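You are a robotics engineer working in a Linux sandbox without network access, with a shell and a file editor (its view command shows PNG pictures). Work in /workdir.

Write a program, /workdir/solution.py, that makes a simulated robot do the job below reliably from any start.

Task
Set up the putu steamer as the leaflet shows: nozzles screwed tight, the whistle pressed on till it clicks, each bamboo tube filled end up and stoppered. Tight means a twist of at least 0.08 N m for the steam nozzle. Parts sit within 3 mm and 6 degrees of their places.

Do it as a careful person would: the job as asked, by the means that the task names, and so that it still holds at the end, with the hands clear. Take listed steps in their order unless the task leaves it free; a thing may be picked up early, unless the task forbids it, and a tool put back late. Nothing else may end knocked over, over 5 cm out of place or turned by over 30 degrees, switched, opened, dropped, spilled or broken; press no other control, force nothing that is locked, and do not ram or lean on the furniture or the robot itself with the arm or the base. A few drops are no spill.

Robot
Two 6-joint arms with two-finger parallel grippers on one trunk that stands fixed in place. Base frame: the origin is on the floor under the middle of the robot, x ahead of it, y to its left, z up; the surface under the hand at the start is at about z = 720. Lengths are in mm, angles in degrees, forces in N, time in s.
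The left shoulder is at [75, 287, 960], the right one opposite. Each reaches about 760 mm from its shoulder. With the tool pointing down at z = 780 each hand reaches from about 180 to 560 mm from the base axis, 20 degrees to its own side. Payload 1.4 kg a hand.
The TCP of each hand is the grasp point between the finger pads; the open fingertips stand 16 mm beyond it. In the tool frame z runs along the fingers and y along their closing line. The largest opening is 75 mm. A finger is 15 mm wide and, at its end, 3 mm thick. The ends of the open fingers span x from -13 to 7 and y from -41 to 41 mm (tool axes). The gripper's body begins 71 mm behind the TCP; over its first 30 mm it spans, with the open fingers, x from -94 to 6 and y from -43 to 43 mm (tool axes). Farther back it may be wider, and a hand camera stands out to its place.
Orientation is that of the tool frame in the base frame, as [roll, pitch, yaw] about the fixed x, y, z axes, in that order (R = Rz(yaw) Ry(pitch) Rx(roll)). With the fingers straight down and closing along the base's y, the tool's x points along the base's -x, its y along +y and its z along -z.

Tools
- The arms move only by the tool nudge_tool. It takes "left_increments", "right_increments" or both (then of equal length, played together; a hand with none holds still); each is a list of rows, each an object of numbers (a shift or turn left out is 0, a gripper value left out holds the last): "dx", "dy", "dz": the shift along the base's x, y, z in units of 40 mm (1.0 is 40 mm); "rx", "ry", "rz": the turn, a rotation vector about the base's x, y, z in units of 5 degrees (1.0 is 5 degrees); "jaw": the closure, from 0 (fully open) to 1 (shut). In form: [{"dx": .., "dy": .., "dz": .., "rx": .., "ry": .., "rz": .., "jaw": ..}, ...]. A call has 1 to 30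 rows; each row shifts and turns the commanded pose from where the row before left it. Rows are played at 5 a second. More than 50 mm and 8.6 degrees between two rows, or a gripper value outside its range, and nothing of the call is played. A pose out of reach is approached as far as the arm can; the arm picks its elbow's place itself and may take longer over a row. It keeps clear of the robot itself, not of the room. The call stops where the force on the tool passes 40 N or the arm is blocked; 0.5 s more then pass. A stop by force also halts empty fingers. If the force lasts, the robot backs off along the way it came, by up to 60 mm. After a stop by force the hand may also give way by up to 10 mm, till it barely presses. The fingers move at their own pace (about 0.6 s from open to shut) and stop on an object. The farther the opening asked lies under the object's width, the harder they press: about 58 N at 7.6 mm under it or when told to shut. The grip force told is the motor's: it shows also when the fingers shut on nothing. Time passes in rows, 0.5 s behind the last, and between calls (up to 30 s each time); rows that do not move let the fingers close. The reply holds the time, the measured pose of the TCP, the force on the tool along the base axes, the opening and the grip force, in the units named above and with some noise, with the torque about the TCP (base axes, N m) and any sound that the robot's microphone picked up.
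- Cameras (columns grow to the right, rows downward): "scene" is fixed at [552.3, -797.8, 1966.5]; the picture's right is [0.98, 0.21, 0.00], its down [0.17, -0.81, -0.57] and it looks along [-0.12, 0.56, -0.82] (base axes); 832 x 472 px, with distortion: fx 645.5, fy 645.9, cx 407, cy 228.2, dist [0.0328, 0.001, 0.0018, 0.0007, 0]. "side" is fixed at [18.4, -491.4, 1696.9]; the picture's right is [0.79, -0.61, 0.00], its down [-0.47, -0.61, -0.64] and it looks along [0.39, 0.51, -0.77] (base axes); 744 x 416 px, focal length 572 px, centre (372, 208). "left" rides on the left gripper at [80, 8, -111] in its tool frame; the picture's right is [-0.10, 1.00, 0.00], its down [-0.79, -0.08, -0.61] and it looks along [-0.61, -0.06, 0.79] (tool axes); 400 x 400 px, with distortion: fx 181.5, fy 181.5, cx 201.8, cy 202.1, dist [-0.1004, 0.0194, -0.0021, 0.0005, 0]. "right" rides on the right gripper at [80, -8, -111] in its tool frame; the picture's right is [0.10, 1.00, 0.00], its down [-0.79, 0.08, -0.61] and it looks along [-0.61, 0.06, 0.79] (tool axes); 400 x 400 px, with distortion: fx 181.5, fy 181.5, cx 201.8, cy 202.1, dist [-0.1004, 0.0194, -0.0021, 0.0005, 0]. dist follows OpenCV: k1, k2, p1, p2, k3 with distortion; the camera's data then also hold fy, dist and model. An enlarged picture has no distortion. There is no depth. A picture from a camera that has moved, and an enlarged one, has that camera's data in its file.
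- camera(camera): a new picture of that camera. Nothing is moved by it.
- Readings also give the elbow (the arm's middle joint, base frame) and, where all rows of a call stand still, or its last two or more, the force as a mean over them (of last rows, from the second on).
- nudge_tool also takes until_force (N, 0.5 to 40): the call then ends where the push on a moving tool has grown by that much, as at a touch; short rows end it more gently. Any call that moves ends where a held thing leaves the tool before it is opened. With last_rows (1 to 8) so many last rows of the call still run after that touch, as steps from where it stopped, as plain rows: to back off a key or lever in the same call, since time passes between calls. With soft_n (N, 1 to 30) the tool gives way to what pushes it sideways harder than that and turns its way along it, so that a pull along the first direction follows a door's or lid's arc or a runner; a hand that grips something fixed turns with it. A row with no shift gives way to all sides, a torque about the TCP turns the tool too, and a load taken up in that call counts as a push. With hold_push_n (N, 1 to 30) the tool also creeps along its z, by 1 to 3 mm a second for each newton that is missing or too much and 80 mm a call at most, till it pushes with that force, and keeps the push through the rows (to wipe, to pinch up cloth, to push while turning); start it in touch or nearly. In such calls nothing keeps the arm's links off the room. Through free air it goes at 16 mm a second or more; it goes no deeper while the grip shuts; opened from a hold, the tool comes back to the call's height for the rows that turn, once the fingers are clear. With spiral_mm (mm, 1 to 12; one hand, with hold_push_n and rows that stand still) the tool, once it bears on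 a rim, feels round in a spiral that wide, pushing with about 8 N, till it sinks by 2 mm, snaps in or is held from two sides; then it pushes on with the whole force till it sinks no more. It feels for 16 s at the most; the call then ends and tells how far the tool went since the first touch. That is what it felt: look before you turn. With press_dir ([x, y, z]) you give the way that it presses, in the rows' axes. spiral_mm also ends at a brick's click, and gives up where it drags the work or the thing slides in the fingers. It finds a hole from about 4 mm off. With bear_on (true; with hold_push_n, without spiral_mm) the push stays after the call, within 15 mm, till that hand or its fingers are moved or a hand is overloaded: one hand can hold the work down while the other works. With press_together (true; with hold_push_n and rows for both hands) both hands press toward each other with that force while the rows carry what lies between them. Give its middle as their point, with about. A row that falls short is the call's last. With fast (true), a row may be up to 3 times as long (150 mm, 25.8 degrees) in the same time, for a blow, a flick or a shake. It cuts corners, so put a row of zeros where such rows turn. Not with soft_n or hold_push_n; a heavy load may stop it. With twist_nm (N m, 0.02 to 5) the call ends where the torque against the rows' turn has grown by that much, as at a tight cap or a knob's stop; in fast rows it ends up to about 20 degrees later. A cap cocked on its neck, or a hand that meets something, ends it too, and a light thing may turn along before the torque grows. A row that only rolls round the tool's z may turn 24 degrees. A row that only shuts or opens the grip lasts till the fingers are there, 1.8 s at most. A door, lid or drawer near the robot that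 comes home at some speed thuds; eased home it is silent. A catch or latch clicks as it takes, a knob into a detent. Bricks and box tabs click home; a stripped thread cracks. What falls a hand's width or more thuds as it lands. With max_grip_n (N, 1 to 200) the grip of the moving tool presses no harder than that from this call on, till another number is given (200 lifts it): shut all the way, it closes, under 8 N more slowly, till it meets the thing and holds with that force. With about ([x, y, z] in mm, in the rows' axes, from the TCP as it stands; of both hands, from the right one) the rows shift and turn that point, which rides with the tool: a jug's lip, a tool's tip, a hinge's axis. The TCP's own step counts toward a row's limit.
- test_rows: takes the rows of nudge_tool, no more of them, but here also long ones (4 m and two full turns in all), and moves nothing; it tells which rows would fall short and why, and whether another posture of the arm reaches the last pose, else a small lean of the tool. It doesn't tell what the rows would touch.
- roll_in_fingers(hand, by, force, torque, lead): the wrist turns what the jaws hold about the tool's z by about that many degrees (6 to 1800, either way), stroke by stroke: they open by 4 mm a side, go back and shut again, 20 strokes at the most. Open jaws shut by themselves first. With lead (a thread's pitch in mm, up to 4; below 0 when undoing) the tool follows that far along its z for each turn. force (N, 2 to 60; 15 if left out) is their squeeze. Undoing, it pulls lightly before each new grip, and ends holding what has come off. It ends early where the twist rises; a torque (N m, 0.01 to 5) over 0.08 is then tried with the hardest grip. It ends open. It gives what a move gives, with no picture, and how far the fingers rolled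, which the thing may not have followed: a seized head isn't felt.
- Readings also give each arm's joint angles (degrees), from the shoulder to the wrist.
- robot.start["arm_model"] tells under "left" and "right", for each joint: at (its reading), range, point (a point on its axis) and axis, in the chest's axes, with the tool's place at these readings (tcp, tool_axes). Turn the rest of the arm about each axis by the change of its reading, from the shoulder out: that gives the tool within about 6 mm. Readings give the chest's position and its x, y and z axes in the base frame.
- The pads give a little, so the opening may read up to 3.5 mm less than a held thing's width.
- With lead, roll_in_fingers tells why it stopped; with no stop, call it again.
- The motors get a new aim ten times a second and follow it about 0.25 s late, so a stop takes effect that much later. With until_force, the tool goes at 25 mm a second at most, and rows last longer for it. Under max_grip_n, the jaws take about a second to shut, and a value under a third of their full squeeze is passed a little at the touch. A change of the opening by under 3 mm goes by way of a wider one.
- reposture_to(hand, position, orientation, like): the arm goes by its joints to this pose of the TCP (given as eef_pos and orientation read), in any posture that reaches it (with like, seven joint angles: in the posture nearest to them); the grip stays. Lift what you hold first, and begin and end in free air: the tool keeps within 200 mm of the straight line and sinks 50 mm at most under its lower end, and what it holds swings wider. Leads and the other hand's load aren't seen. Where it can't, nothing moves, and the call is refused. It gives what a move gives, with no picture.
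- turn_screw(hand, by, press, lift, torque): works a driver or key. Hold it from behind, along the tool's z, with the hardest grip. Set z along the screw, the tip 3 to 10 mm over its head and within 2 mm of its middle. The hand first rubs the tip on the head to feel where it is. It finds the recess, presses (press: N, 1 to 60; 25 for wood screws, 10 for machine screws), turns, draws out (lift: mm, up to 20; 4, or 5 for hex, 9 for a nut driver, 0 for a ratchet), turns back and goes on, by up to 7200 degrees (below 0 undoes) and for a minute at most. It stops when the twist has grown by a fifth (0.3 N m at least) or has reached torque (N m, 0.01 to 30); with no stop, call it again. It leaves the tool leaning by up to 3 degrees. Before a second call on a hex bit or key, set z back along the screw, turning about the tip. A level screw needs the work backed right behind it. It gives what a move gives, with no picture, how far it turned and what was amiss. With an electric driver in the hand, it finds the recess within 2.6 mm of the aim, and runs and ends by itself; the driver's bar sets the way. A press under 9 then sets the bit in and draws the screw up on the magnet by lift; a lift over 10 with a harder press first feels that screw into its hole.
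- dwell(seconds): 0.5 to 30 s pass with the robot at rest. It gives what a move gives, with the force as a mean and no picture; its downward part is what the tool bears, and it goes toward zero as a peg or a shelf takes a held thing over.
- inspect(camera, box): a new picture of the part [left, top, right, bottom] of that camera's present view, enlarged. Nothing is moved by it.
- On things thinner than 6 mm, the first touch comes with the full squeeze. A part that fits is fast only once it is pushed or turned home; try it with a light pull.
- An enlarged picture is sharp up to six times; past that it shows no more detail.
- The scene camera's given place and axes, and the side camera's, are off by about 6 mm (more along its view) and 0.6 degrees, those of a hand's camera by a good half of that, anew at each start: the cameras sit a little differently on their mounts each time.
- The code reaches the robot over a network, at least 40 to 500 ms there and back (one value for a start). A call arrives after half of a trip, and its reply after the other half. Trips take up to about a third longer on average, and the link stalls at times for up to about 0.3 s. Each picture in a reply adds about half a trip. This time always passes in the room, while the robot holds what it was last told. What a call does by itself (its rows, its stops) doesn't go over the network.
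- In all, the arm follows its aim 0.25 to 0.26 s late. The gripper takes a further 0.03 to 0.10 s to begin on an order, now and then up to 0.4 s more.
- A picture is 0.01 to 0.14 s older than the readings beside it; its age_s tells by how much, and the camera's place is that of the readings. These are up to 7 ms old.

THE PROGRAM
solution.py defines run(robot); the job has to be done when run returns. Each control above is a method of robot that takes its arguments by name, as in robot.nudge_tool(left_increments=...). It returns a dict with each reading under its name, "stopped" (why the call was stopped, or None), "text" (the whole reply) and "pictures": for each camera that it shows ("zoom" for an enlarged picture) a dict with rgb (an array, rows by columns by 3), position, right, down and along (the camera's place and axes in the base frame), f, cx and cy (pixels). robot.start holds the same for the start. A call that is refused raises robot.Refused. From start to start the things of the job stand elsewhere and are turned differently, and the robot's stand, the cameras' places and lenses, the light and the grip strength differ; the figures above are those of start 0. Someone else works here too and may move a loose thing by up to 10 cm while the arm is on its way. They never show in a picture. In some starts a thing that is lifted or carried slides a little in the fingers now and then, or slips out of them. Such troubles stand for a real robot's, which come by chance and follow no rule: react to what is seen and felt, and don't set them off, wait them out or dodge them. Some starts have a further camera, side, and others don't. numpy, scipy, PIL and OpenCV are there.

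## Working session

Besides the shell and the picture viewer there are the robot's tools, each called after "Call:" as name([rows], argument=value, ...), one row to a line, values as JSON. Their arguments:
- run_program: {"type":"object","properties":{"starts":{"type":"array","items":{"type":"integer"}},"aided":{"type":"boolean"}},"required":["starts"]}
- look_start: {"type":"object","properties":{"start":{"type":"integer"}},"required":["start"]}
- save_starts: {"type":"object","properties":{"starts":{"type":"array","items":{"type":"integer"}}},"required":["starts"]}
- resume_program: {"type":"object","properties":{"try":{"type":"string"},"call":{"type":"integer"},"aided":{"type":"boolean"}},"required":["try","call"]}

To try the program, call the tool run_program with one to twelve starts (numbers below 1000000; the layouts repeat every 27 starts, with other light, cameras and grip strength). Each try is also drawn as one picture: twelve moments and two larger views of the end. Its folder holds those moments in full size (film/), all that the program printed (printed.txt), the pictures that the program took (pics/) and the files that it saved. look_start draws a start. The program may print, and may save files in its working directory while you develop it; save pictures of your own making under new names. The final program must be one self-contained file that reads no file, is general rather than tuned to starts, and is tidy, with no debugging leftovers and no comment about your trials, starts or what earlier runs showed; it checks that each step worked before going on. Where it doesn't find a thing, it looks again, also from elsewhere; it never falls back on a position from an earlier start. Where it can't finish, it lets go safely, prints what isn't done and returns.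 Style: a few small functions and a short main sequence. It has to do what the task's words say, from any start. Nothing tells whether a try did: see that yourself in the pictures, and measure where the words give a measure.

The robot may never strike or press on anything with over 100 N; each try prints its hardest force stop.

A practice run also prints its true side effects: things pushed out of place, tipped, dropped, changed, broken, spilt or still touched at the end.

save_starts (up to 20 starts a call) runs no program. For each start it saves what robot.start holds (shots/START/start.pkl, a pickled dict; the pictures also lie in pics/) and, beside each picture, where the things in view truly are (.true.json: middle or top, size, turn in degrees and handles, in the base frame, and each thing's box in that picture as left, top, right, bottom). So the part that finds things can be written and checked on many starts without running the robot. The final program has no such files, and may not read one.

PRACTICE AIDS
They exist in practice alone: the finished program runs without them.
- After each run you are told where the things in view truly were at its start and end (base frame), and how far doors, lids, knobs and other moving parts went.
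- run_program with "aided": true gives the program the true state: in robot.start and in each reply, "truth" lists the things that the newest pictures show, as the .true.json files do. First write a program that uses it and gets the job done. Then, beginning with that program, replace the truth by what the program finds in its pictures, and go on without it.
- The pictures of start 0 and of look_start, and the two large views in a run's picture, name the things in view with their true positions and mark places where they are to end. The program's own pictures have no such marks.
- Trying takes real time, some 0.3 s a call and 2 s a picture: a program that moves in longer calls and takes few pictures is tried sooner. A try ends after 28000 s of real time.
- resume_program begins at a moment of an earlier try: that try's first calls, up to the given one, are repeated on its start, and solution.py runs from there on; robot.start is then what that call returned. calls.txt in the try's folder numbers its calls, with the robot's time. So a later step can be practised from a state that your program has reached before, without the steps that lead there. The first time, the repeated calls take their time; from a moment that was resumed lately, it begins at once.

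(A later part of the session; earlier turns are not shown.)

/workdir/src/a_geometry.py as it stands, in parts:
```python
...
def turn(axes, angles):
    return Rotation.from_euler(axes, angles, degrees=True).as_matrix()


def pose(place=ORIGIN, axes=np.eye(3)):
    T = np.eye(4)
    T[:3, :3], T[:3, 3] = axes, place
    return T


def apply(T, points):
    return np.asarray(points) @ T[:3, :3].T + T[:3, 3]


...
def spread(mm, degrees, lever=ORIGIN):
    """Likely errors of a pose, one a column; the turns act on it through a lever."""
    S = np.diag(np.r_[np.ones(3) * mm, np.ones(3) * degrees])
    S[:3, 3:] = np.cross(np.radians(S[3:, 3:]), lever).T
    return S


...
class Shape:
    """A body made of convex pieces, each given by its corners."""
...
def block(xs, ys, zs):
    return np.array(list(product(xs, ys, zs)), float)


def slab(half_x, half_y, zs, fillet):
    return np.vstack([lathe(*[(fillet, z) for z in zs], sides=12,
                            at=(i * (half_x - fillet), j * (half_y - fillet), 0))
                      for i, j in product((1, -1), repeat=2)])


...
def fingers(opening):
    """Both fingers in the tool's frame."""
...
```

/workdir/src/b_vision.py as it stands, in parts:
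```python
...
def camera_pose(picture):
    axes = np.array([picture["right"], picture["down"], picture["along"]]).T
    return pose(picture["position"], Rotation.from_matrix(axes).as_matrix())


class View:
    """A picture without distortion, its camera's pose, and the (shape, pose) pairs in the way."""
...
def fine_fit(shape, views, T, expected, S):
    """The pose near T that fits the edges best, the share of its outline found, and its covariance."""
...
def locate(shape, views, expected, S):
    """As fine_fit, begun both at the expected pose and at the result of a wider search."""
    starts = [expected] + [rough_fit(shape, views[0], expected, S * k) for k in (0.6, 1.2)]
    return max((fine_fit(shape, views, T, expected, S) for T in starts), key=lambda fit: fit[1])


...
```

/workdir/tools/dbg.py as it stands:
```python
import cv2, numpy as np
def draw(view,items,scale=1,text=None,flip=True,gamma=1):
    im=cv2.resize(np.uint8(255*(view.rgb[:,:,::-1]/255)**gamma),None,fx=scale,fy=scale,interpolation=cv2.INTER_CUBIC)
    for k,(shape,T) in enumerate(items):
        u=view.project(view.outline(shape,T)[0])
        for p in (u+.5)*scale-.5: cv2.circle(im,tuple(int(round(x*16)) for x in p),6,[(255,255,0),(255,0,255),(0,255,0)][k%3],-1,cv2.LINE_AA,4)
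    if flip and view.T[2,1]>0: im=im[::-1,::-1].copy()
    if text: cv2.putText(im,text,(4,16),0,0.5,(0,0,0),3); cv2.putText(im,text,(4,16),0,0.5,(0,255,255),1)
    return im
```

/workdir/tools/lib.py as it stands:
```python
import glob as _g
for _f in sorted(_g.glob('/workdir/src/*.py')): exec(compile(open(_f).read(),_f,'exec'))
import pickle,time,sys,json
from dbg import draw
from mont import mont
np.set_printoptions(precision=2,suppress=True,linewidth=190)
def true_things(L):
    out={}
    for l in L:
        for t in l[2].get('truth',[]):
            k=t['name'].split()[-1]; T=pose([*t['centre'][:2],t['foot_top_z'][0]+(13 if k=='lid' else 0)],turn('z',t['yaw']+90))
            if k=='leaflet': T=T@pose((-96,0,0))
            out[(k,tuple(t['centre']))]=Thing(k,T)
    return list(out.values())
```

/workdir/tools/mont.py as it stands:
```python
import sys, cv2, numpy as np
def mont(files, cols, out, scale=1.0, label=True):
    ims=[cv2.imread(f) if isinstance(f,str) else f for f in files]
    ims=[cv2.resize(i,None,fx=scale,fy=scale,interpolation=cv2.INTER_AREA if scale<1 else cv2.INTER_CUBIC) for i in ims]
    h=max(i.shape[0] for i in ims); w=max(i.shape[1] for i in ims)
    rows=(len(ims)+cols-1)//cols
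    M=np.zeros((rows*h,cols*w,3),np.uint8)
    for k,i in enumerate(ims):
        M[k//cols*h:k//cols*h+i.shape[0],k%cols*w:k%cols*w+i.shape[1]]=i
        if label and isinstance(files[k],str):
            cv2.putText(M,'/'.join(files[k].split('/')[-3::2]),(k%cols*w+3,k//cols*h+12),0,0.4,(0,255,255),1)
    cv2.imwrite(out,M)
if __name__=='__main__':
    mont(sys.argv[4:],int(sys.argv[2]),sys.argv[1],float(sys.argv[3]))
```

```bash
cd /workdir && cat dev/base0.py && cat tools/t8.py && cat solution.py
```

```text
import numpy as np, cv2, pickle, time
from scipy.spatial.transform import Rotation as Rot
np.set_printoptions(precision=2,suppress=True,linewidth=170)
SIDE={'left':1,'right':-1}
LOW=np.array([-140,-88,18,-88,-88,-118.]); HIGH=np.array([140,118,175,88,88,118.])
DOWN=np.diag([-1.,1,-1])
def rot(ax,deg): return Rot.from_euler(ax,deg,degrees=True).as_matrix()
def pose(p=(0,0,0),R=np.eye(3)):
    T=np.eye(4);T[:3,:3]=R;T[:3,3]=p;return T
inv=np.linalg.inv
def apply(T,P): return np.asarray(P)@T[:3,:3].T+T[:3,3]
def tool(p,heading,lean): return pose(p,rot('ZY',[heading,-lean])@DOWN)
def fk(h,q):
    a,q1,q3,q4,b,c=q
    s=np.radians([q1,q1+q3-13.76,q1+q3+q4])
    L=np.array([264,252.24,74])
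    R=rot('ZY',[a,q1+q3+q4-180])@rot('XZ',[b,c])@DOWN
    W=np.array([60,300*SIDE[h],960])+rot('z',a)@[20+L@np.sin(s),0,L@np.cos(s)]
    return pose(W+R@[44,0,166.3],R)
def ik(h,T,margin=0):
    W=apply(T,[-44,0,-166.3])-[60,300*SIDE[h],960]
    a=np.degrees(np.arctan2(W[1],W[0]))
    ph,b,c=Rot.from_matrix(rot('z',-a)@T[:3,:3]@DOWN).as_euler('YXZ',degrees=True)
    r=np.hypot(W[0],W[1])-20+74*np.sin(np.radians(ph)); z=W[2]+74*np.cos(np.radians(ph))
    k=(r*r+z*z-264**2-252.24**2)/(2*264*252.24)
    if abs(k)>1: return None
    e=np.arccos(k); q1=np.degrees(np.arctan2(r,z)-np.arctan2(252.24*np.sin(e),264+252.24*k)); q3=np.degrees(e)+13.76
    q=np.array([a,q1,q3,ph+180-q1-q3,b,c])
    return q if (q>LOW+margin).all() and (q<HIGH-margin).all() else None
def read_pose(r,h): return pose(r[h+'_eef_pos'],rot('xyz',r[h+'_orientation']))
def rows_of(poses,jaw=None):
    out=[]
    for A,B in zip(poses,poses[1:]):
        v=np.r_[(B[:3,3]-A[:3,3])/40,Rot.from_matrix(B[:3,:3]@A[:3,:3].T).as_rotvec(degrees=True)/5]
        row=dict(zip(('dx','dy','dz','rx','ry','rz'),map(float,v)))
        if jaw is not None: row['jaw']=jaw
        out.append(row)
    return out
def gap(A,B): return np.linalg.norm(A[:3,3]-B[:3,3]), np.degrees(Rot.from_matrix(B[:3,:3]@A[:3,:3].T).magnitude())
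class Bot:
    def __init__(s,robot): s.robot=robot; s.r=dict(robot.start); s.log=[('start',{},robot.start,dict(s.r),'')]; s.tag=''; s.f=open('log.txt','w')
    def say(s,*a): print(*a,file=s.f,flush=True)
    def call(s,name,**k):
        r=getattr(s.robot,name)(**k)
        s.r.update({a:b for a,b in r.items() if a!='pictures'})
        s.log.append((name,k,r,{a:b for a,b in s.r.items() if a not in('pictures','truth','text')},s.tag))
        for kk in r:
            if 'reach' in kk: s.say('!!',kk,r[kk])
        if r.get('stopped'): s.say('!! stopped',r['stopped'])
        return r
    def T(s,h): return read_pose(s.r,h)
    def play(s,h,rows,**k):
        for i in range(0,len(rows),30):
            r=s.call('nudge_tool',**{h+'_increments':rows[i:i+30]},**k)
            if r['stopped']: break
        return r
    def joint_to(s,h,T,jaw=None):
        q0=ik(h,s.T(h),-5); q1=ik(h,T)
        if q1 is None: s.say('no ik',T[:3,3]); return False
        d,a=gap(s.T(h),T); n=int(max(d/25,a/5,np.abs(q1-q0).max()/6))+1
        s.play(h,rows_of([s.T(h)]+[fk(h,q0+(q1-q0)*(i+1)/n) for i in range(n)],jaw)+[{}]); return True
    def line_to(s,h,T,jaw=None,step=20,**k):
        A=s.T(h); d,a=gap(A,T); n=int(max(d/step,a/5))+1
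        row=rows_of([A,T])[0]; row={a:b/n for a,b in row.items()}
        if jaw is not None: row['jaw']=jaw
        return s.play(h,[row]*n,**k)
    def zoom(s,cam,P,size):
        c=s.robot.start['pictures'][cam]; C=pose(c['position'],np.array([c['right'],c['down'],c['along']]).T)
        if cam in SIDE: C=s.T(cam)@inv(read_pose(s.robot.start,cam))@C
        p=apply(inv(C),P); u=p[:2]/p[2]; k=c.get('dist',[0,0]); r2=u@u; u=u*(1+k[0]*r2+k[1]*r2*r2)*c['f']+[c['cx'],c['cy']]
        w=size/p[2]*c['f']/2; H,W=c['rgb'].shape[:2]
        box=[int(max(0,u[0]-w)),int(max(0,u[1]-w)),int(min(W,u[0]+w)),int(min(H,u[1]+w))]
        try: return s.call('inspect',camera=cam,box=box)
        except s.robot.Refused as e: s.say('refused',e)
    def save(s): pickle.dump(s.log,open('log.pkl','wb'))
def truth(r,name): return [t for t in r['truth'] if t['name'].endswith(name)]
def radial(h,p): return np.degrees(np.arctan2(p[1]-300*SIDE[h],p[0]-60))
from lib import *
for s in sys.argv[1:]:
    L=pickle.load(open(f'runs/008_start{s}/log.pkl','rb')); TR=true_things(L)
    V=[View(r['pictures']['zoom'],camera_pose(r['pictures']['zoom'])) for n,k,r,st,tg in L if tg=='scene' and n=='inspect']
    out=[f'== {s}']
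    for kind in ['boiler','lid','tray','leaflet','nozzle','whistle','tube','stopper']:
        t0=time.time(); big=SHAPES[kind].size>100
        rests=[pose((0,0,17 if kind=='lid' else 0),turn('z',a)) for a in range(-20,21,4)] if big else [pose((0,0,2))]
        F=sorted([(q,t,v) for v in (V[:1] if big else V[1:]) for q,t in scan(kind,v,rests,spread((4,4,6),(.6,.6,2)) if big else spread(2,.5))],key=lambda x:-x[0]); K=[]
        for q,t,v in F:
            if all(norm(t.middle-o.middle)>SHAPES[kind].size/2 for _,o,_ in K): K.append((q,t,v))
        def err(t): return min([norm(t.middle-o.middle) for o in TR if o.kind==kind],default=-1)
        out.append(f'{kind} {time.time()-t0:.1f}s '+' '.join(f"{q:.2f}({err(t):.0f})" if err(t)<35 else f"[{q:.2f}]" for q,t,v in K[:6]))
    print('\n'.join(out))
import sys; sys.path.insert(0,'/workdir/dev')
from base0 import *
def run(robot):
    b=Bot(robot)
    try:
        for h in SIDE:
            b.tag='park'; b.joint_to(h,tool([290,400*SIDE[h],985],20*SIDE[h],0)); b.tag='fingers'; b.call('inspect',camera=h,box=[110,110,290,290])
        b.tag='scene'; H,W=robot.start['pictures']['scene']['rgb'].shape[:2]
        b.call('inspect',camera='scene',box=[0,0,W,H])
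        for i in range(3):
            for j in range(3): b.call('inspect',camera='scene',box=[int(W*.3*i),int(H*.3*j),int(W*(.3*i+.4)),int(H*(.3*j+.4))])
        for h in SIDE:
            s=SIDE[h]; b.tag='survey'
            for p,hd,ln in [((370,370*s,985),8*s,10),((350,160*s,990),-25*s,12)]:
                b.joint_to(h,tool(p,hd,ln),jaw=1)
                for box in ([0,0,400,400],[0,0,220,220],[180,0,400,220],[90,20,310,240]): b.call('inspect',camera=h,box=box)
            bo=np.array(truth(robot.start,'boiler')[0]['centre']); b.tag='boiler'
            for d,hd,ln in [([-110,140*s,130],-50*s,22),([-60,30*s,120],-20*s,25)]:
                if b.joint_to(h,tool(bo+d,hd,ln),jaw=0): b.zoom(h,bo,330)
            b.joint_to(h,tool([290,400*SIDE[h],985],20*SIDE[h],0))
    finally: b.save()
```

View /workdir/start0/pics/000_scene.png

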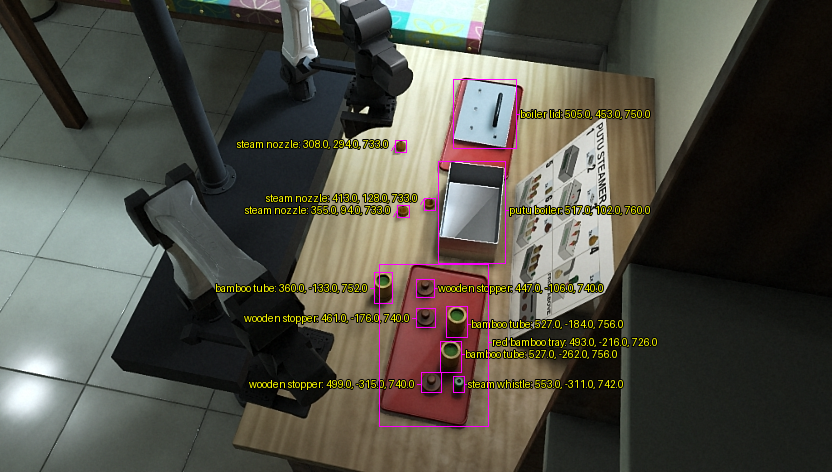

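```bash
cd /workdir && ls runs v shots/0 shots/0/pics; python3 -c "
import json
d=json.load(open('shots/0/pics/000_scene.true.json'))
print(json.dumps(d)[:2500])
"; python3 -c "
import pickle
s=pickle.load(open('/workdir/shots/0/start.pkl','rb'))
print(s.keys()); print(s['arm_model']['left'])
"
```

```text
runs:
002_start0
003_start0
004_start0
004_start1
004_start8
005_start8
006_start1
007_start7
008_start10
008_start2
008_start3
008_start4
008_start5
008_start9

shots/0:
pics
start.pkl

shots/0/pics:
000_left.json
000_left.png
000_left.true.json
000_right.json
000_right.png
000_right.true.json
000_scene.json
000_scene.png
000_scene.true.json
000_side.json
000_side.png
000_side.true.json

v:
a.png
b.png
err.pkl
o1
o2
{"time_s": 0.0, "things": [{"name": "putu boiler", "centre": [517.0, 102.0, 760.0], "size": [220.0, 130.0, 80.0], "yaw": -87.0, "tilt": 0, "foot_top_z": [720.0, 800.0], "box": [438, 161, 505, 263]}, {"name": "boiler lid", "centre": [505.0, 453.0, 750.0], "size": [226.0, 136.0, 51.0], "yaw": -91.0, "tilt": 0, "foot_top_z": [724.0, 775.0], "handles": [[535.0, 453.0, 767.0]], "box": [453, 79, 516, 148]}, {"name": "bamboo tube", "centre": [360.0, -133.0, 752.0], "size": [38.0, 37.0, 64.0], "yaw": 104.0, "tilt": 0, "foot_top_z": [720.0, 784.0], "box": [374, 272, 392, 303]}, {"name": "wooden stopper", "centre": [447.0, -106.0, 740.0], "size": [40.0, 40.0, 32.0], "yaw": -90.0, "tilt": 0, "foot_top_z": [724.0, 756.0], "box": [416, 279, 434, 297]}, {"name": "bamboo tube", "centre": [527.0, -184.0, 756.0], "size": [38.0, 37.0, 64.0], "yaw": -90.0, "tilt": 0, "foot_top_z": [724.0, 788.0], "box": [446, 306, 467, 337]}, {"name": "wooden stopper", "centre": [461.0, -176.0, 740.0], "size": [40.0, 40.0, 32.0], "yaw": 160.0, "tilt": 0, "foot_top_z": [724.0, 756.0], "box":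 [416, 308, 435, 327]}, {"name": "bamboo tube", "centre": [527.0, -262.0, 756.0], "size": [38.0, 37.0, 64.0], "yaw": -90.0, "tilt": 0, "foot_top_z": [724.0, 788.0], "box": [440, 341, 461, 372]}, {"name": "wooden stopper", "centre": [499.0, -315.0, 740.0], "size": [40.0, 40.0, 32.0], "yaw": 89.0, "tilt": 0, "foot_top_z": [724.0, 756.0], "box": [421, 372, 441, 392]}, {"name": "steam nozzle", "centre": [413.0, 128.0, 733.0], "size": [26.0, 26.0, 26.0], "yaw": 148.0, "tilt": 0, "foot_top_z": [720.0, 746.0], "box": [424, 198, 435, 210]}, {"name": "steam nozzle", "centre": [355.0, 94.0, 733.0], "size": [26.0, 26.0, 26.0], "yaw": 73.0, "tilt": 0, "foot_top_z": [720.0, 746.0], "box": [397, 205, 409, 217]}, {"name": "steam nozzle", "centre": [308.0, 294.0, 733.0], "size": [26.0, 26.0, 26.0], "yaw": -99.0, "tilt": 0, "foot_top_z": [720.0, 746.0], "box": [395, 140, 406, 152]}, {"name": "steam whistle", "centre": [553.0, -311.0, 742.0], "size": [22.0, 22.0, 36.0], "yaw": -53.0, "tilt": 0, "foot_top_z": [724.0, 760.0], "box": [453, 376, 464, 392]}, {"name": "red bamboo tray", "centre": [493.0, -216.0, 726.0], "size": [340.0, 175.0, 12.0], "yaw": -90.0, "tilt": 0, "foot_top_z": [720.0, 732.0], "box": [379, 264, 488, 426]}]}
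dict_keys(['stopped', 'text', 'clock', 'left_eef_pos', 'left_orientation', 'left_contact_force', 'left_wrist_torque', 'left_width', 'left_gripper_force', 'left_joint angles', 'left_elbow', 'right_eef_pos', 'right_orientation', 'right_contact_force', 'right_wrist_torque', 'right_width', 'right_gripper_force', 'right_joint angles', 'right_elbow', 'chest position', 'chest axes', 'pictures', 'arm_model'])
{'at': [39.87, 8.45, 0.0, 88.61, 82.78, 89.59, 39.52], 'range': [[-148.0, 173.0], [-88.0, 118.0], [0.0, 0.0], [2.0, 175.0], [-88.0, 88.0], [2.0, 178.0], [-118.0, 118.0]], 'point': [[60.0, 300.0, -40.9], [75.3, 287.2, 0.0], [75.3, 287.2, 0.0], [105.1, 262.3, 261.1], [297.4, 101.7, 290.5], [327.9, 76.2, 216.6], [297.5, 101.3, 181.2]], 'axis': [[0.0, 0.0, -1.0], [0.6411, 0.7675, 0.0], [0.0, 0.0, 0.0], [0.6411, 0.7675, 0.0], [0.6411, 0.7675, 0.0], [0.7675, -0.6411, 0.0026], [0.0026, 0.0072, 1.0]], 'slides': [False, False, False, False, False, False, False], 'tcp': [253.1, 100.6, 50.3], 'tool_axes': [[-1.0, 0.0062, 0.0026], [0.0062, 1.0, -0.0072], [-0.0026, -0.0072, -1.0]]}
```

```bash
cd /workdir && python3 -c "import scipy,numpy,cv2,sys;print(scipy.__version__,numpy.__version__,cv2.__version__,sys.version)"; cat > tools/t9.py <<'E'
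from lib import *
ims=[]
for s in (2,3,4,5,9,10):
    L=pickle.load(open(f'runs/008_start{s}/log.pkl','rb')); TR=true_things(L)
    bo=[t for t in TR if t.kind=='boiler'][0]
    k0=0
    for n,k,r,st,tg in L:
        if tg=='boiler' and n=='inspect':
            h=k['camera']; p=r['pictures']['zoom']; Tt=pose(st[h+'_eef_pos'],turn('xyz',st[h+'_orientation']))
            v=View(p,camera_pose(p),[(fingers(75),Tt)])
            T,q,cov=locate(bo.shape,[v],bo.T,spread(8,3,bo.middle-apply(Tt,(-44,0,-166))))
            print(s,h,round(q,2),np.sqrt(np.diag(cov)))
            if k0%3==0: ims.append(draw(v,[(bo.shape,T)],1,f'{s} {h} {q:.2f}',gamma=.7))
            k0+=1
mont(ims,4,'v/a.png')
E
OMP_NUM_THREADS=1 PYTHONPATH=tools python3 tools/t9.py
```

```text
1.16.1 2.3.5 4.12.0 3.13.15 (main, Aug  5 2026, 12:25:43) [GCC 15.3.0]Traceback (most recent call last):
  File "/workdir/tools/t9.py", line 1, in <module>
    from lib import *
  File "/workdir/tools/lib.py", line 2, in <module>
    for _f in sorted(_g.glob('/workdir/src/*.py')): exec(compile(open(_f).read(),_f,'exec'))
                                                    ~~~~^^^^^^^^^^^^^^^^^^^^^^^^^^^^^^^^^^^^
  File "/workdir/src/a_geometry.py", line 11, in <module>
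    import cv2
ModuleNotFoundError: No module named 'cv2'
```

View /workdir/v/a.png

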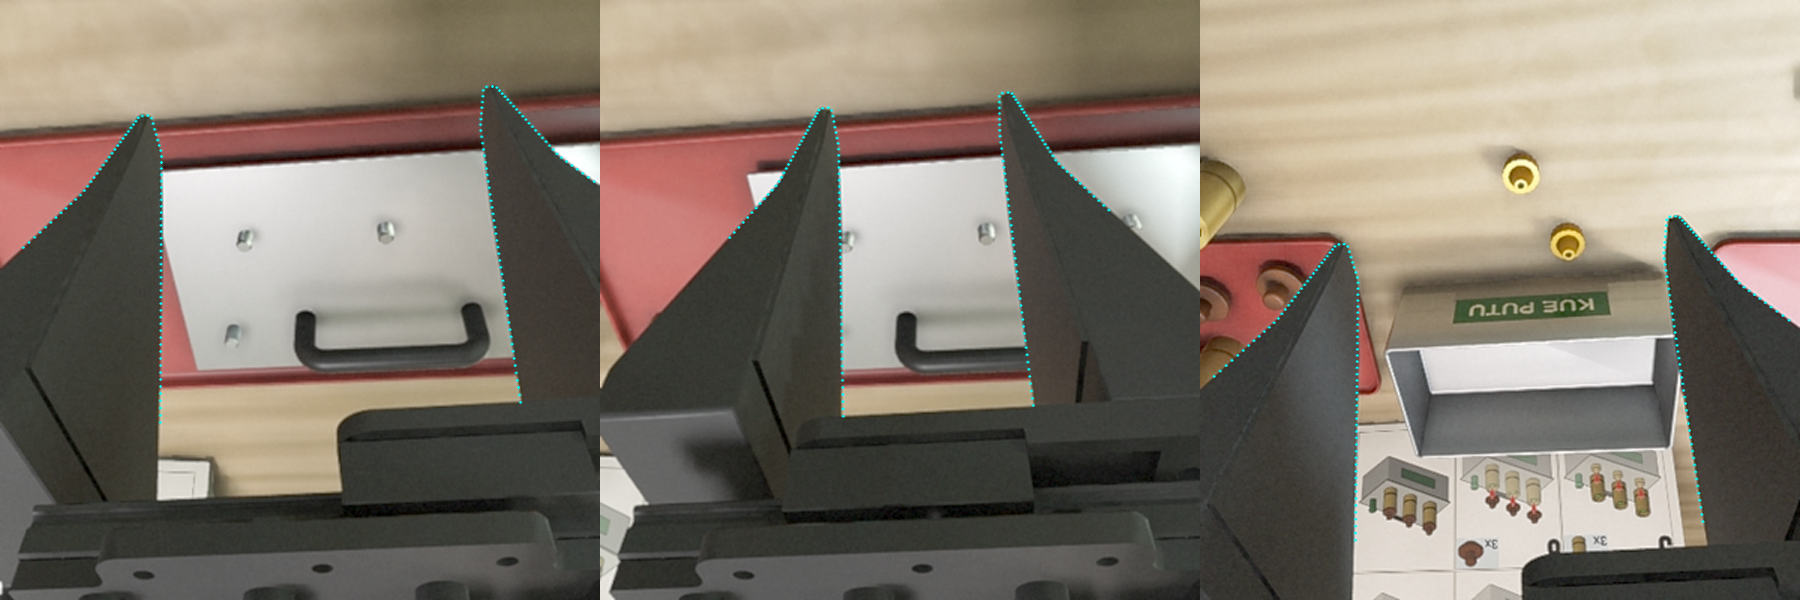

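```bash
cd /workdir && OMP_NUM_THREADS=1 python3 tools/t9.py
```

```text
2 left 0.76 [0.4  0.46 0.47 0.16 0.2  0.18]
2 left 0.76 [0.27 0.21 0.42 0.29 0.17 0.19]
2 right 0.69 [0.53 0.54 0.61 0.2  0.24 0.22]
2 right 0.74 [0.37 0.26 0.49 0.34 0.22 0.26]
3 left 0.78 [0.47 0.5  0.51 0.18 0.21 0.2 ]
3 left 0.75 [0.32 0.24 0.45 0.33 0.18 0.25]
3 right 0.71 [0.45 0.53 0.62 0.19 0.24 0.2 ]
4 left 0.69 [0.48 0.51 0.56 0.19 0.22 0.2 ]
4 left 0.74 [0.31 0.25 0.45 0.33 0.18 0.24]
4 right 0.69 [0.47 0.57 0.54 0.19 0.26 0.2 ]
4 right 0.75 [0.32 0.21 0.47 0.21 0.19 0.15]
5 left 0.75 [0.45 0.46 0.53 0.17 0.2  0.19]
5 left 0.8 [0.28 0.2  0.4  0.33 0.17 0.22]
5 right 0.67 [0.48 0.54 0.54 0.17 0.26 0.21]
5 right 0.72 [0.3  0.24 0.46 0.28 0.19 0.19]
9 left 0.74 [0.42 0.44 0.53 0.16 0.21 0.18]
9 left 0.72 [0.29 0.21 0.44 0.3  0.17 0.2 ]
9 right 0.69 [0.48 0.47 0.55 0.17 0.23 0.19]
10 left 0.77 [0.47 0.5  0.57 0.18 0.22 0.2 ]
10 left 0.8 [0.35 0.27 0.48 0.3  0.19 0.24]
10 right 0.7 [0.49 0.48 0.56 0.18 0.23 0.2 ]
```

View /workdir/v/a.png

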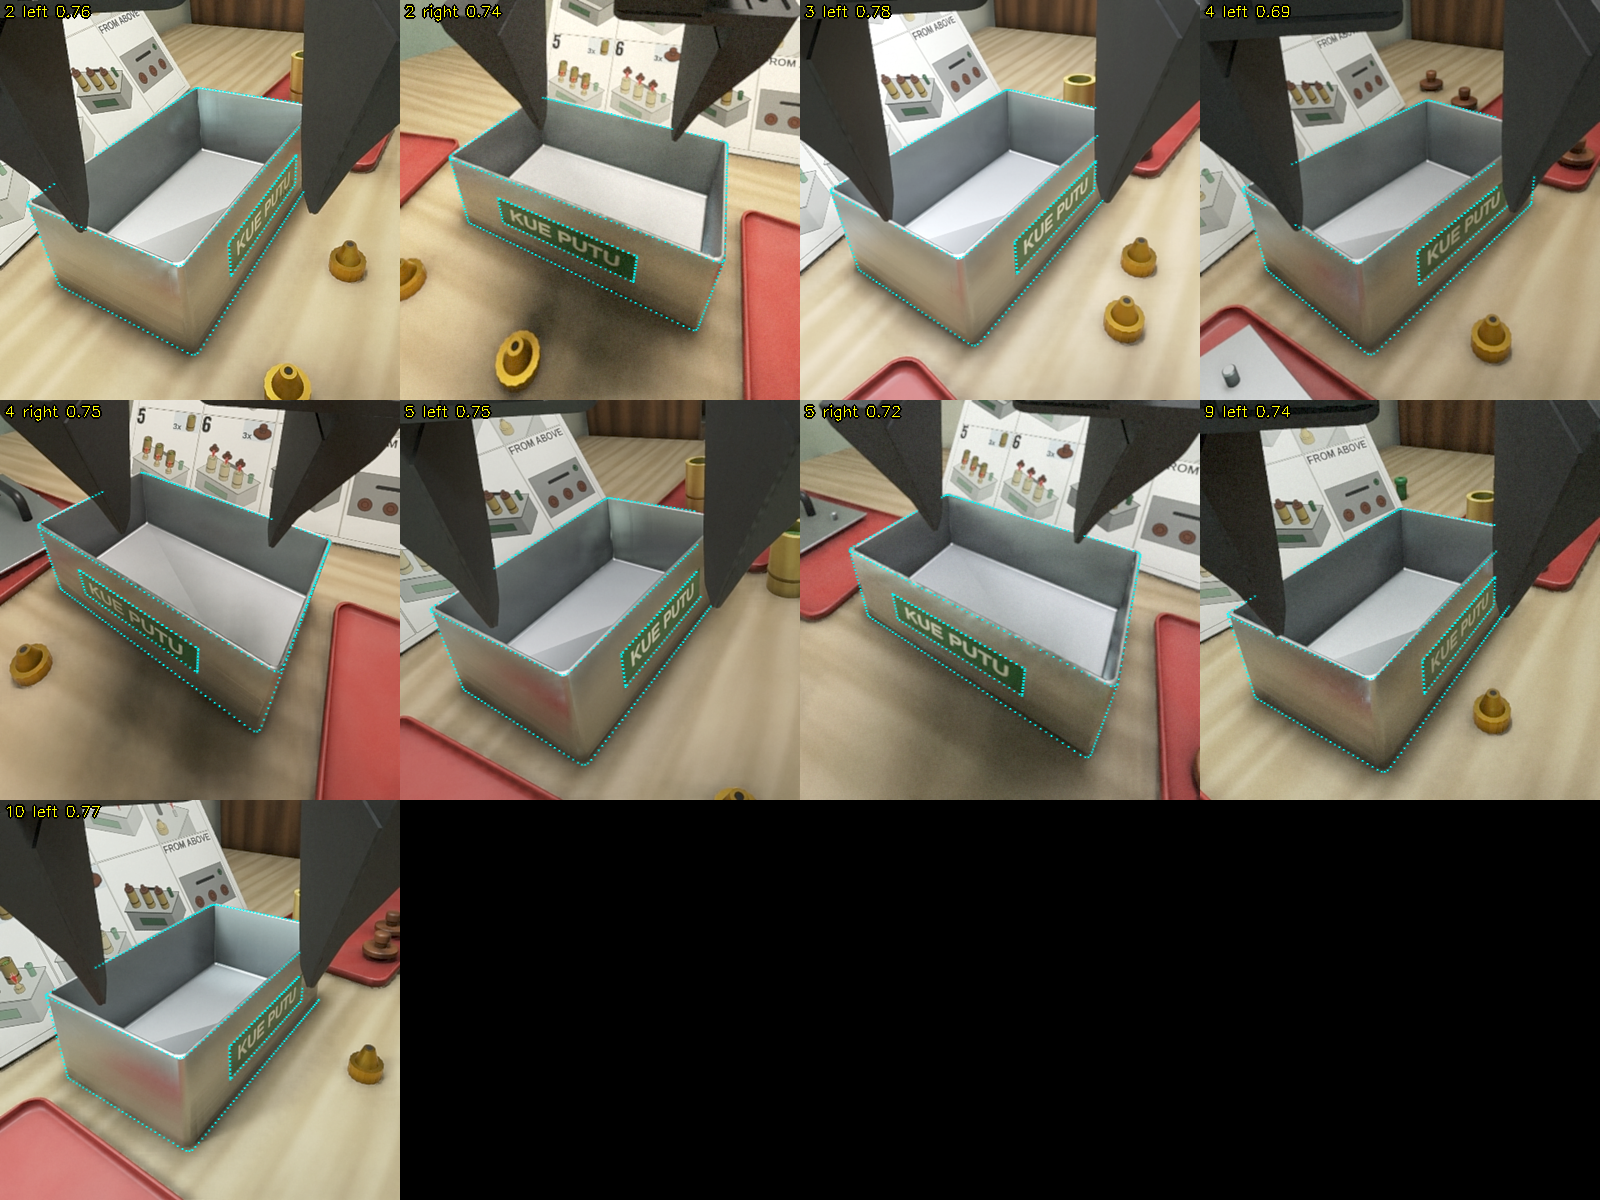

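```bash
cd /workdir && cat > tools/t9.py <<'E'
from lib import *
D=[]
for s in (2,3,4,5,9,10):
    L=pickle.load(open(f'runs/008_start{s}/log.pkl','rb')); TR=true_things(L)
    bo=[t for t in TR if t.kind=='boiler'][0]
    for n,k,r,st,tg in L:
        if tg=='boiler' and n=='inspect':
            h=k['camera']; p=r['pictures']['zoom']; Tt=pose(st[h+'_eef_pos'],turn('xyz',st[h+'_orientation']))
            v=View(p,camera_pose(p),[(fingers(75),Tt)])
            T,q,cov=locate(bo.shape,[v],bo.T,spread(8,3,bo.middle-apply(Tt,(-44,0,-166)))); D.append((v,T))
P=dict(hx=65,hy=110,top=79.5,bot=0,fil=4,l0=25,l1=55,lx=65.2)
def Q(P):
    sh=Shape(slab(P['hx'],P['hy'],(P['bot'],P['top']),P['fil']),block((-P['lx'],-P['lx']+.01),(-60,60),(P['l0'],P['l1'])),step=4)
    return np.mean([fine_fit(sh,[v],T,T,spread(5,2))[1] for v,T in D])
for it in range(2):
  for k in P:
    ds=(-1,-.5,0,.5,1); qs=[Q({**P,k:P[k]+d}) for d in ds]; P[k]+=ds[np.argmax(qs)]
    if it: print(k,P[k],np.round(qs,3).tolist())
E
OMP_NUM_THREADS=1 python3 tools/t9.py
cat > tools/layouts.py <<'E'
import json,glob,pickle
out={}
for s in range(14):
    d={}
    for f in glob.glob(f'/workdir/shots/{s}/pics/*.true.json'):
        for t in json.load(open(f))['things']: d[(t['name'],tuple(t['centre']))]=t
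    out[s]=list(d.values())
    print(s,' '.join(f"{t['name'].split()[-1][:3]}({t['centre'][0]:.0f},{t['centre'][1]:.0f})" for t in sorted(d.values(),key=lambda t:t['name'].split()[-1]) if 'tray' not in t['name']))
pickle.dump(out,open('/workdir/v/layouts.pkl','wb'))
E
python3 tools/layouts.py
```

```text
hx 64 [0.78, 0.801, 0.81, 0.787, 0.756]
hy 110.5 [0.804, 0.81, 0.81, 0.808, 0.802]
top 79.0 [0.81, 0.813, 0.81, 0.798, 0.78]
bot 2 [0.786, 0.801, 0.813, 0.818, 0.822]
fil 3.5 [0.82, 0.821, 0.822, 0.823, 0.82]
l0 25 [0.816, 0.82, 0.823, 0.821, 0.815]
l1 54.5 [0.809, 0.819, 0.823, 0.816, 0.798]
lx 65.2 [0.767, 0.807, 0.823, 0.811, 0.794]
0 boi(517,102) lid(505,453) noz(413,128) noz(355,94) noz(308,294) sto(447,-106) sto(461,-176) sto(499,-315) tub(360,-133) tub(527,-184) tub(527,-262) whi(553,-311)
1 boi(521,-2) lid(508,357) noz(552,175) noz(318,206) noz(410,-25) sto(440,-214) sto(443,-292) sto(552,-447) tub(520,-212) tub(523,-289) tub(525,-367) whi(457,-443)
2 boi(521,-8) lid(399,381) noz(394,96) noz(392,-15) noz(332,-54) sto(447,-206) sto(454,-268) sto(499,-544) tub(360,-166) tub(527,-284) tub(430,-440) whi(364,-316)
3 boi(564,101) lid(494,470) noz(428,150) noz(726,345) noz(437,90) sto(493,-68) sto(502,-174) sto(447,-448) tub(574,-99) tub(567,-177) tub(516,-330) whi(572,-338)
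4 boi(523,-59) lid(499,216) noz(306,125) noz(337,200) noz(408,9) sto(430,-254) sto(614,-341) sto(700,-387) tub(316,-209) tub(527,-334) tub(527,-412) whi(565,-524)
5 boi(614,-3) lid(608,357) noz(429,226) noz(464,101) noz(484,231) sto(557,-183) sto(566,-265) sto(635,-439) tub(484,-136) tub(627,-284) tub(479,-536) whi(558,-412)
6 boi(530,97) lid(444,461) noz(413,107) noz(676,331) noz(399,222) sto(454,-107) sto(441,-222) sto(626,-272) tub(538,-141) tub(521,-222) tub(521,-300) whi(521,-365)
7 boi(563,-10) lid(513,351) noz(397,-98) noz(562,158) noz(436,40) sto(497,-206) sto(497,-284) sto(497,-362) tub(373,-160) tub(577,-284) tub(582,-348) whi(490,-424)
8 boi(527,-7) lid(493,349) noz(702,324) noz(362,235) noz(411,-74) sto(447,-186) sto(455,-272) sto(447,-362) tub(550,-189) tub(522,-294) tub(451,-429) whi(362,-474)
9 boi(515,148) lid(508,547) noz(285,310) noz(419,352) noz(408,184) sto(457,-30) sto(461,-134) sto(433,-261) tub(527,-56) tub(527,-134) tub(518,-237) whi(714,-155)
10 boi(527,143) lid(493,499) noz(691,415) noz(302,287) noz(389,113) sto(438,-86) sto(445,-155) sto(415,-270) tub(530,-83) tub(525,-161) tub(521,-259) whi(271,-186)
11 boi(574,-2) lid(558,349) noz(399,-38) noz(403,9) noz(369,179) sto(494,-166) sto(505,-294) sto(497,-362) tub(389,-191) tub(577,-284) tub(556,-404) whi(316,-275)
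12 boi(529,-59) lid(498,294) noz(298,125) noz(383,-68) noz(547,128) sto(425,-263) sto(457,-352) sto(496,-494) tub(498,-229) tub(527,-334) tub(517,-422) whi(567,-464)
13 boi(581,0) lid(543,349) noz(474,96) noz(436,366) noz(395,216) sto(483,-191) sto(483,-269) sto(584,-436) tub(563,-190) tub(563,-268) tub(564,-346) whi(535,-509)
```

```bash
cd /workdir && cat > tools/t10.py <<'E'
from lib import *
L=pickle.load(open(f'runs/008_start5/log.pkl','rb'))
ims=[]
for n,k,r,st,tg in L:
    if tg=='boiler' and n=='inspect': ims.append(r['pictures']['zoom']['rgb'][::-1,::-1,::-1][60:].copy())
mont([ims[0],ims[3]],2,'v/a.png',2)
E
python3 tools/t10.py
```

```text
(no output)
```

View /workdir/v/a.png

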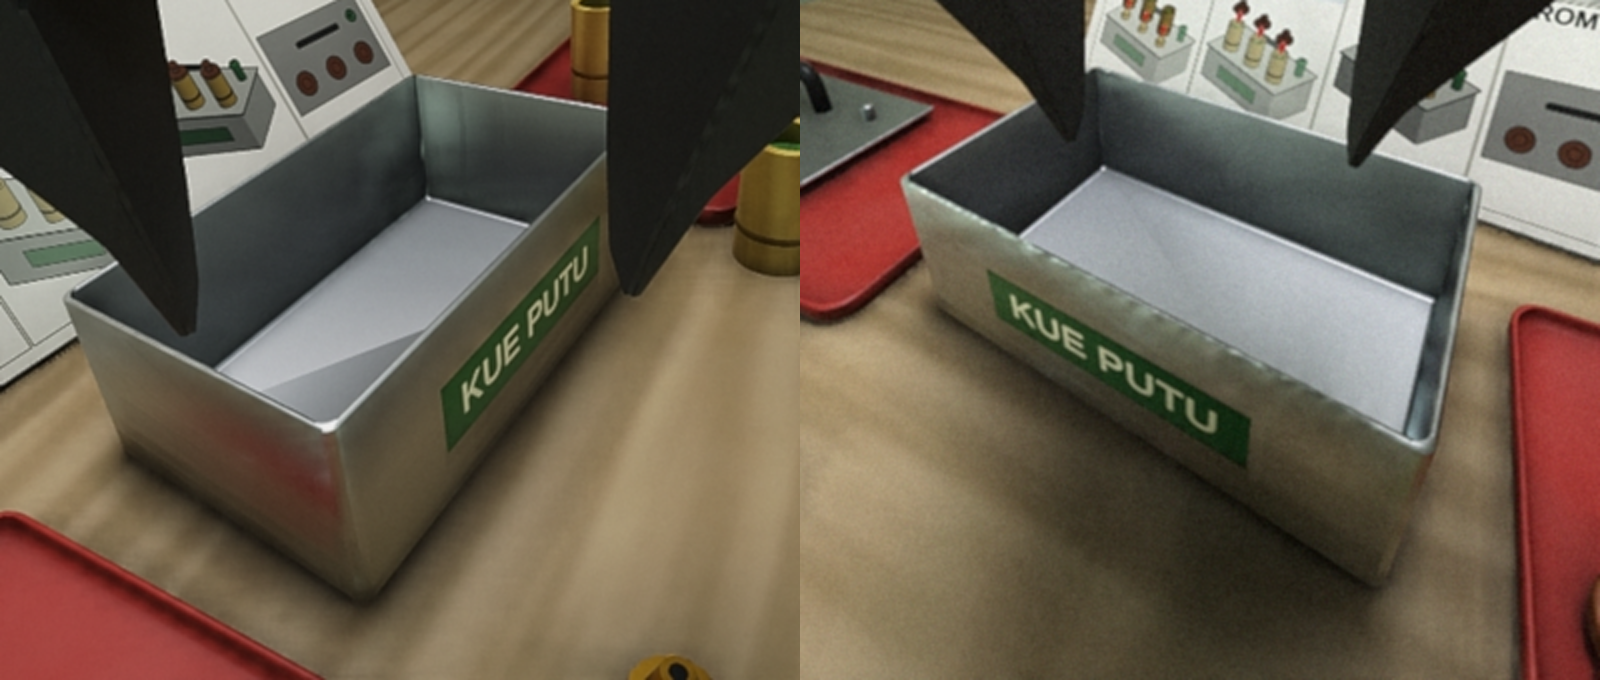

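```bash
cd /workdir && python3 - <<'E'
s=open('tools/t9.py').read()
s=s[:s.index("P=dict")]+'''
P=dict(hx=64,hy=109,top=80.3,bot=2,l0=25,l1=55,ly=60,lx=65.2,ox=65)
def Q(P):
    sh=Shape(np.vstack([slab(P['ox'],P['ox']+45,(P['bot'],76),4),slab(P['hx'],P['hy'],(P['top'],),3)]),block((-P['lx'],-P['lx']+.01),(-P['ly'],P['ly']),(P['l0'],P['l1'])),step=4)
    return np.mean([fine_fit(sh,[v],T,T,spread(5,2))[1] for v,T in D])
for k in P:
    ds=(-1,-.5,0,.5,1); qs=[Q({**P,k:P[k]+d}) for d in ds]
    print(k,P[k],np.round(qs,3).tolist())
'''
open('tools/t9.py','w').write(s)
E
OMP_NUM_THREADS=1 python3 tools/t9.py; sed -n 1,60p tools/t7.py
```

```text
hx 64 [0.765, 0.767, 0.777, 0.773, 0.757]
hy 109 [0.755, 0.766, 0.777, 0.778, 0.782]
top 80.3 [0.784, 0.782, 0.777, 0.762, 0.746]
bot 2 [0.765, 0.767, 0.777, 0.782, 0.783]
l0 25 [0.767, 0.774, 0.777, 0.771, 0.769]
l1 55 [0.761, 0.772, 0.777, 0.771, 0.756]
ly 60 [0.77, 0.774, 0.777, 0.775, 0.769]
lx 65.2 [0.764, 0.764, 0.777, 0.772, 0.774]
ox 65 [0.785, 0.782, 0.777, 0.758, 0.759]
import sys; sys.path[:0]=['/workdir/dev','/workdir/tools']
from vis0 import *
def ray(s,c,u):
    p=pickle.load(open(f'shots/{s}/start.pkl','rb'))['pictures'][c]; K=np.array([[p['f'],0,p['cx']],[0,p['f'],p['cy']],[0,0,1]])
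    x=cv2.undistortPoints(np.float32([[u]]),K,p.get('dist',np.zeros(5)))[0,0]; d=np.array([p['right'],p['down'],p['along']]).T@[*x,1]
    return p['position'],d/norm(d)
def tri(*rs):
    A=sum(np.eye(3)-np.outer(d,d) for o,d in rs); return np.linalg.solve(A,sum((np.eye(3)-np.outer(d,d))@o for o,d in rs))
def onz(r,z): return r[0]+r[1]*(z-r[0][2])/r[1][2]
print('shelf front-left top',tri(ray(1,'scene',(1425-832,265)),ray(3,'scene',(1466-832,781-472)),ray(4,'scene',(658,1278-944)),ray(11,'scene',(1374-832,905-472))))
print('shelf front-left bottom',tri(ray(3,'scene',(1457-832,804-472)),ray(4,'scene',(654,1298-944)),ray(6,'scene',(611,1700-1416))))
print('shelf back-left top',tri(ray(1,'scene',(1506-832,208)),ray(3,'scene',(1629-832,786-472)),ray(4,'scene',(765,1230-944)),ray(11,'scene',(1547-832,922-472))))
print('leaflet top',tri(ray(0,'scene',(604,116)),ray(0,'side',(438,47))),tri(ray(0,'scene',(615,272)),ray(0,'side',(611,151))),'bottom',onz(ray(0,'side',(529,280)),720),onz(ray(0,'scene',(510,340)),720),onz(ray(0,'scene',(514,188)),720))
print('table',[onz(ray(0,'scene',u),720) for u in [(233,445),(654,78),(530,440)]],[onz(ray(5,'scene',u),720) for u in [(1063-832,1388-944),(1238-832,1023-944)]])
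print('cabinet front at table height', onz(ray(3,'scene',(1270-832,598-472)),720), onz(ray(3,'scene',(1346-832,599-472)),720),onz(ray(2,'scene',(508,502-472)),720))
```

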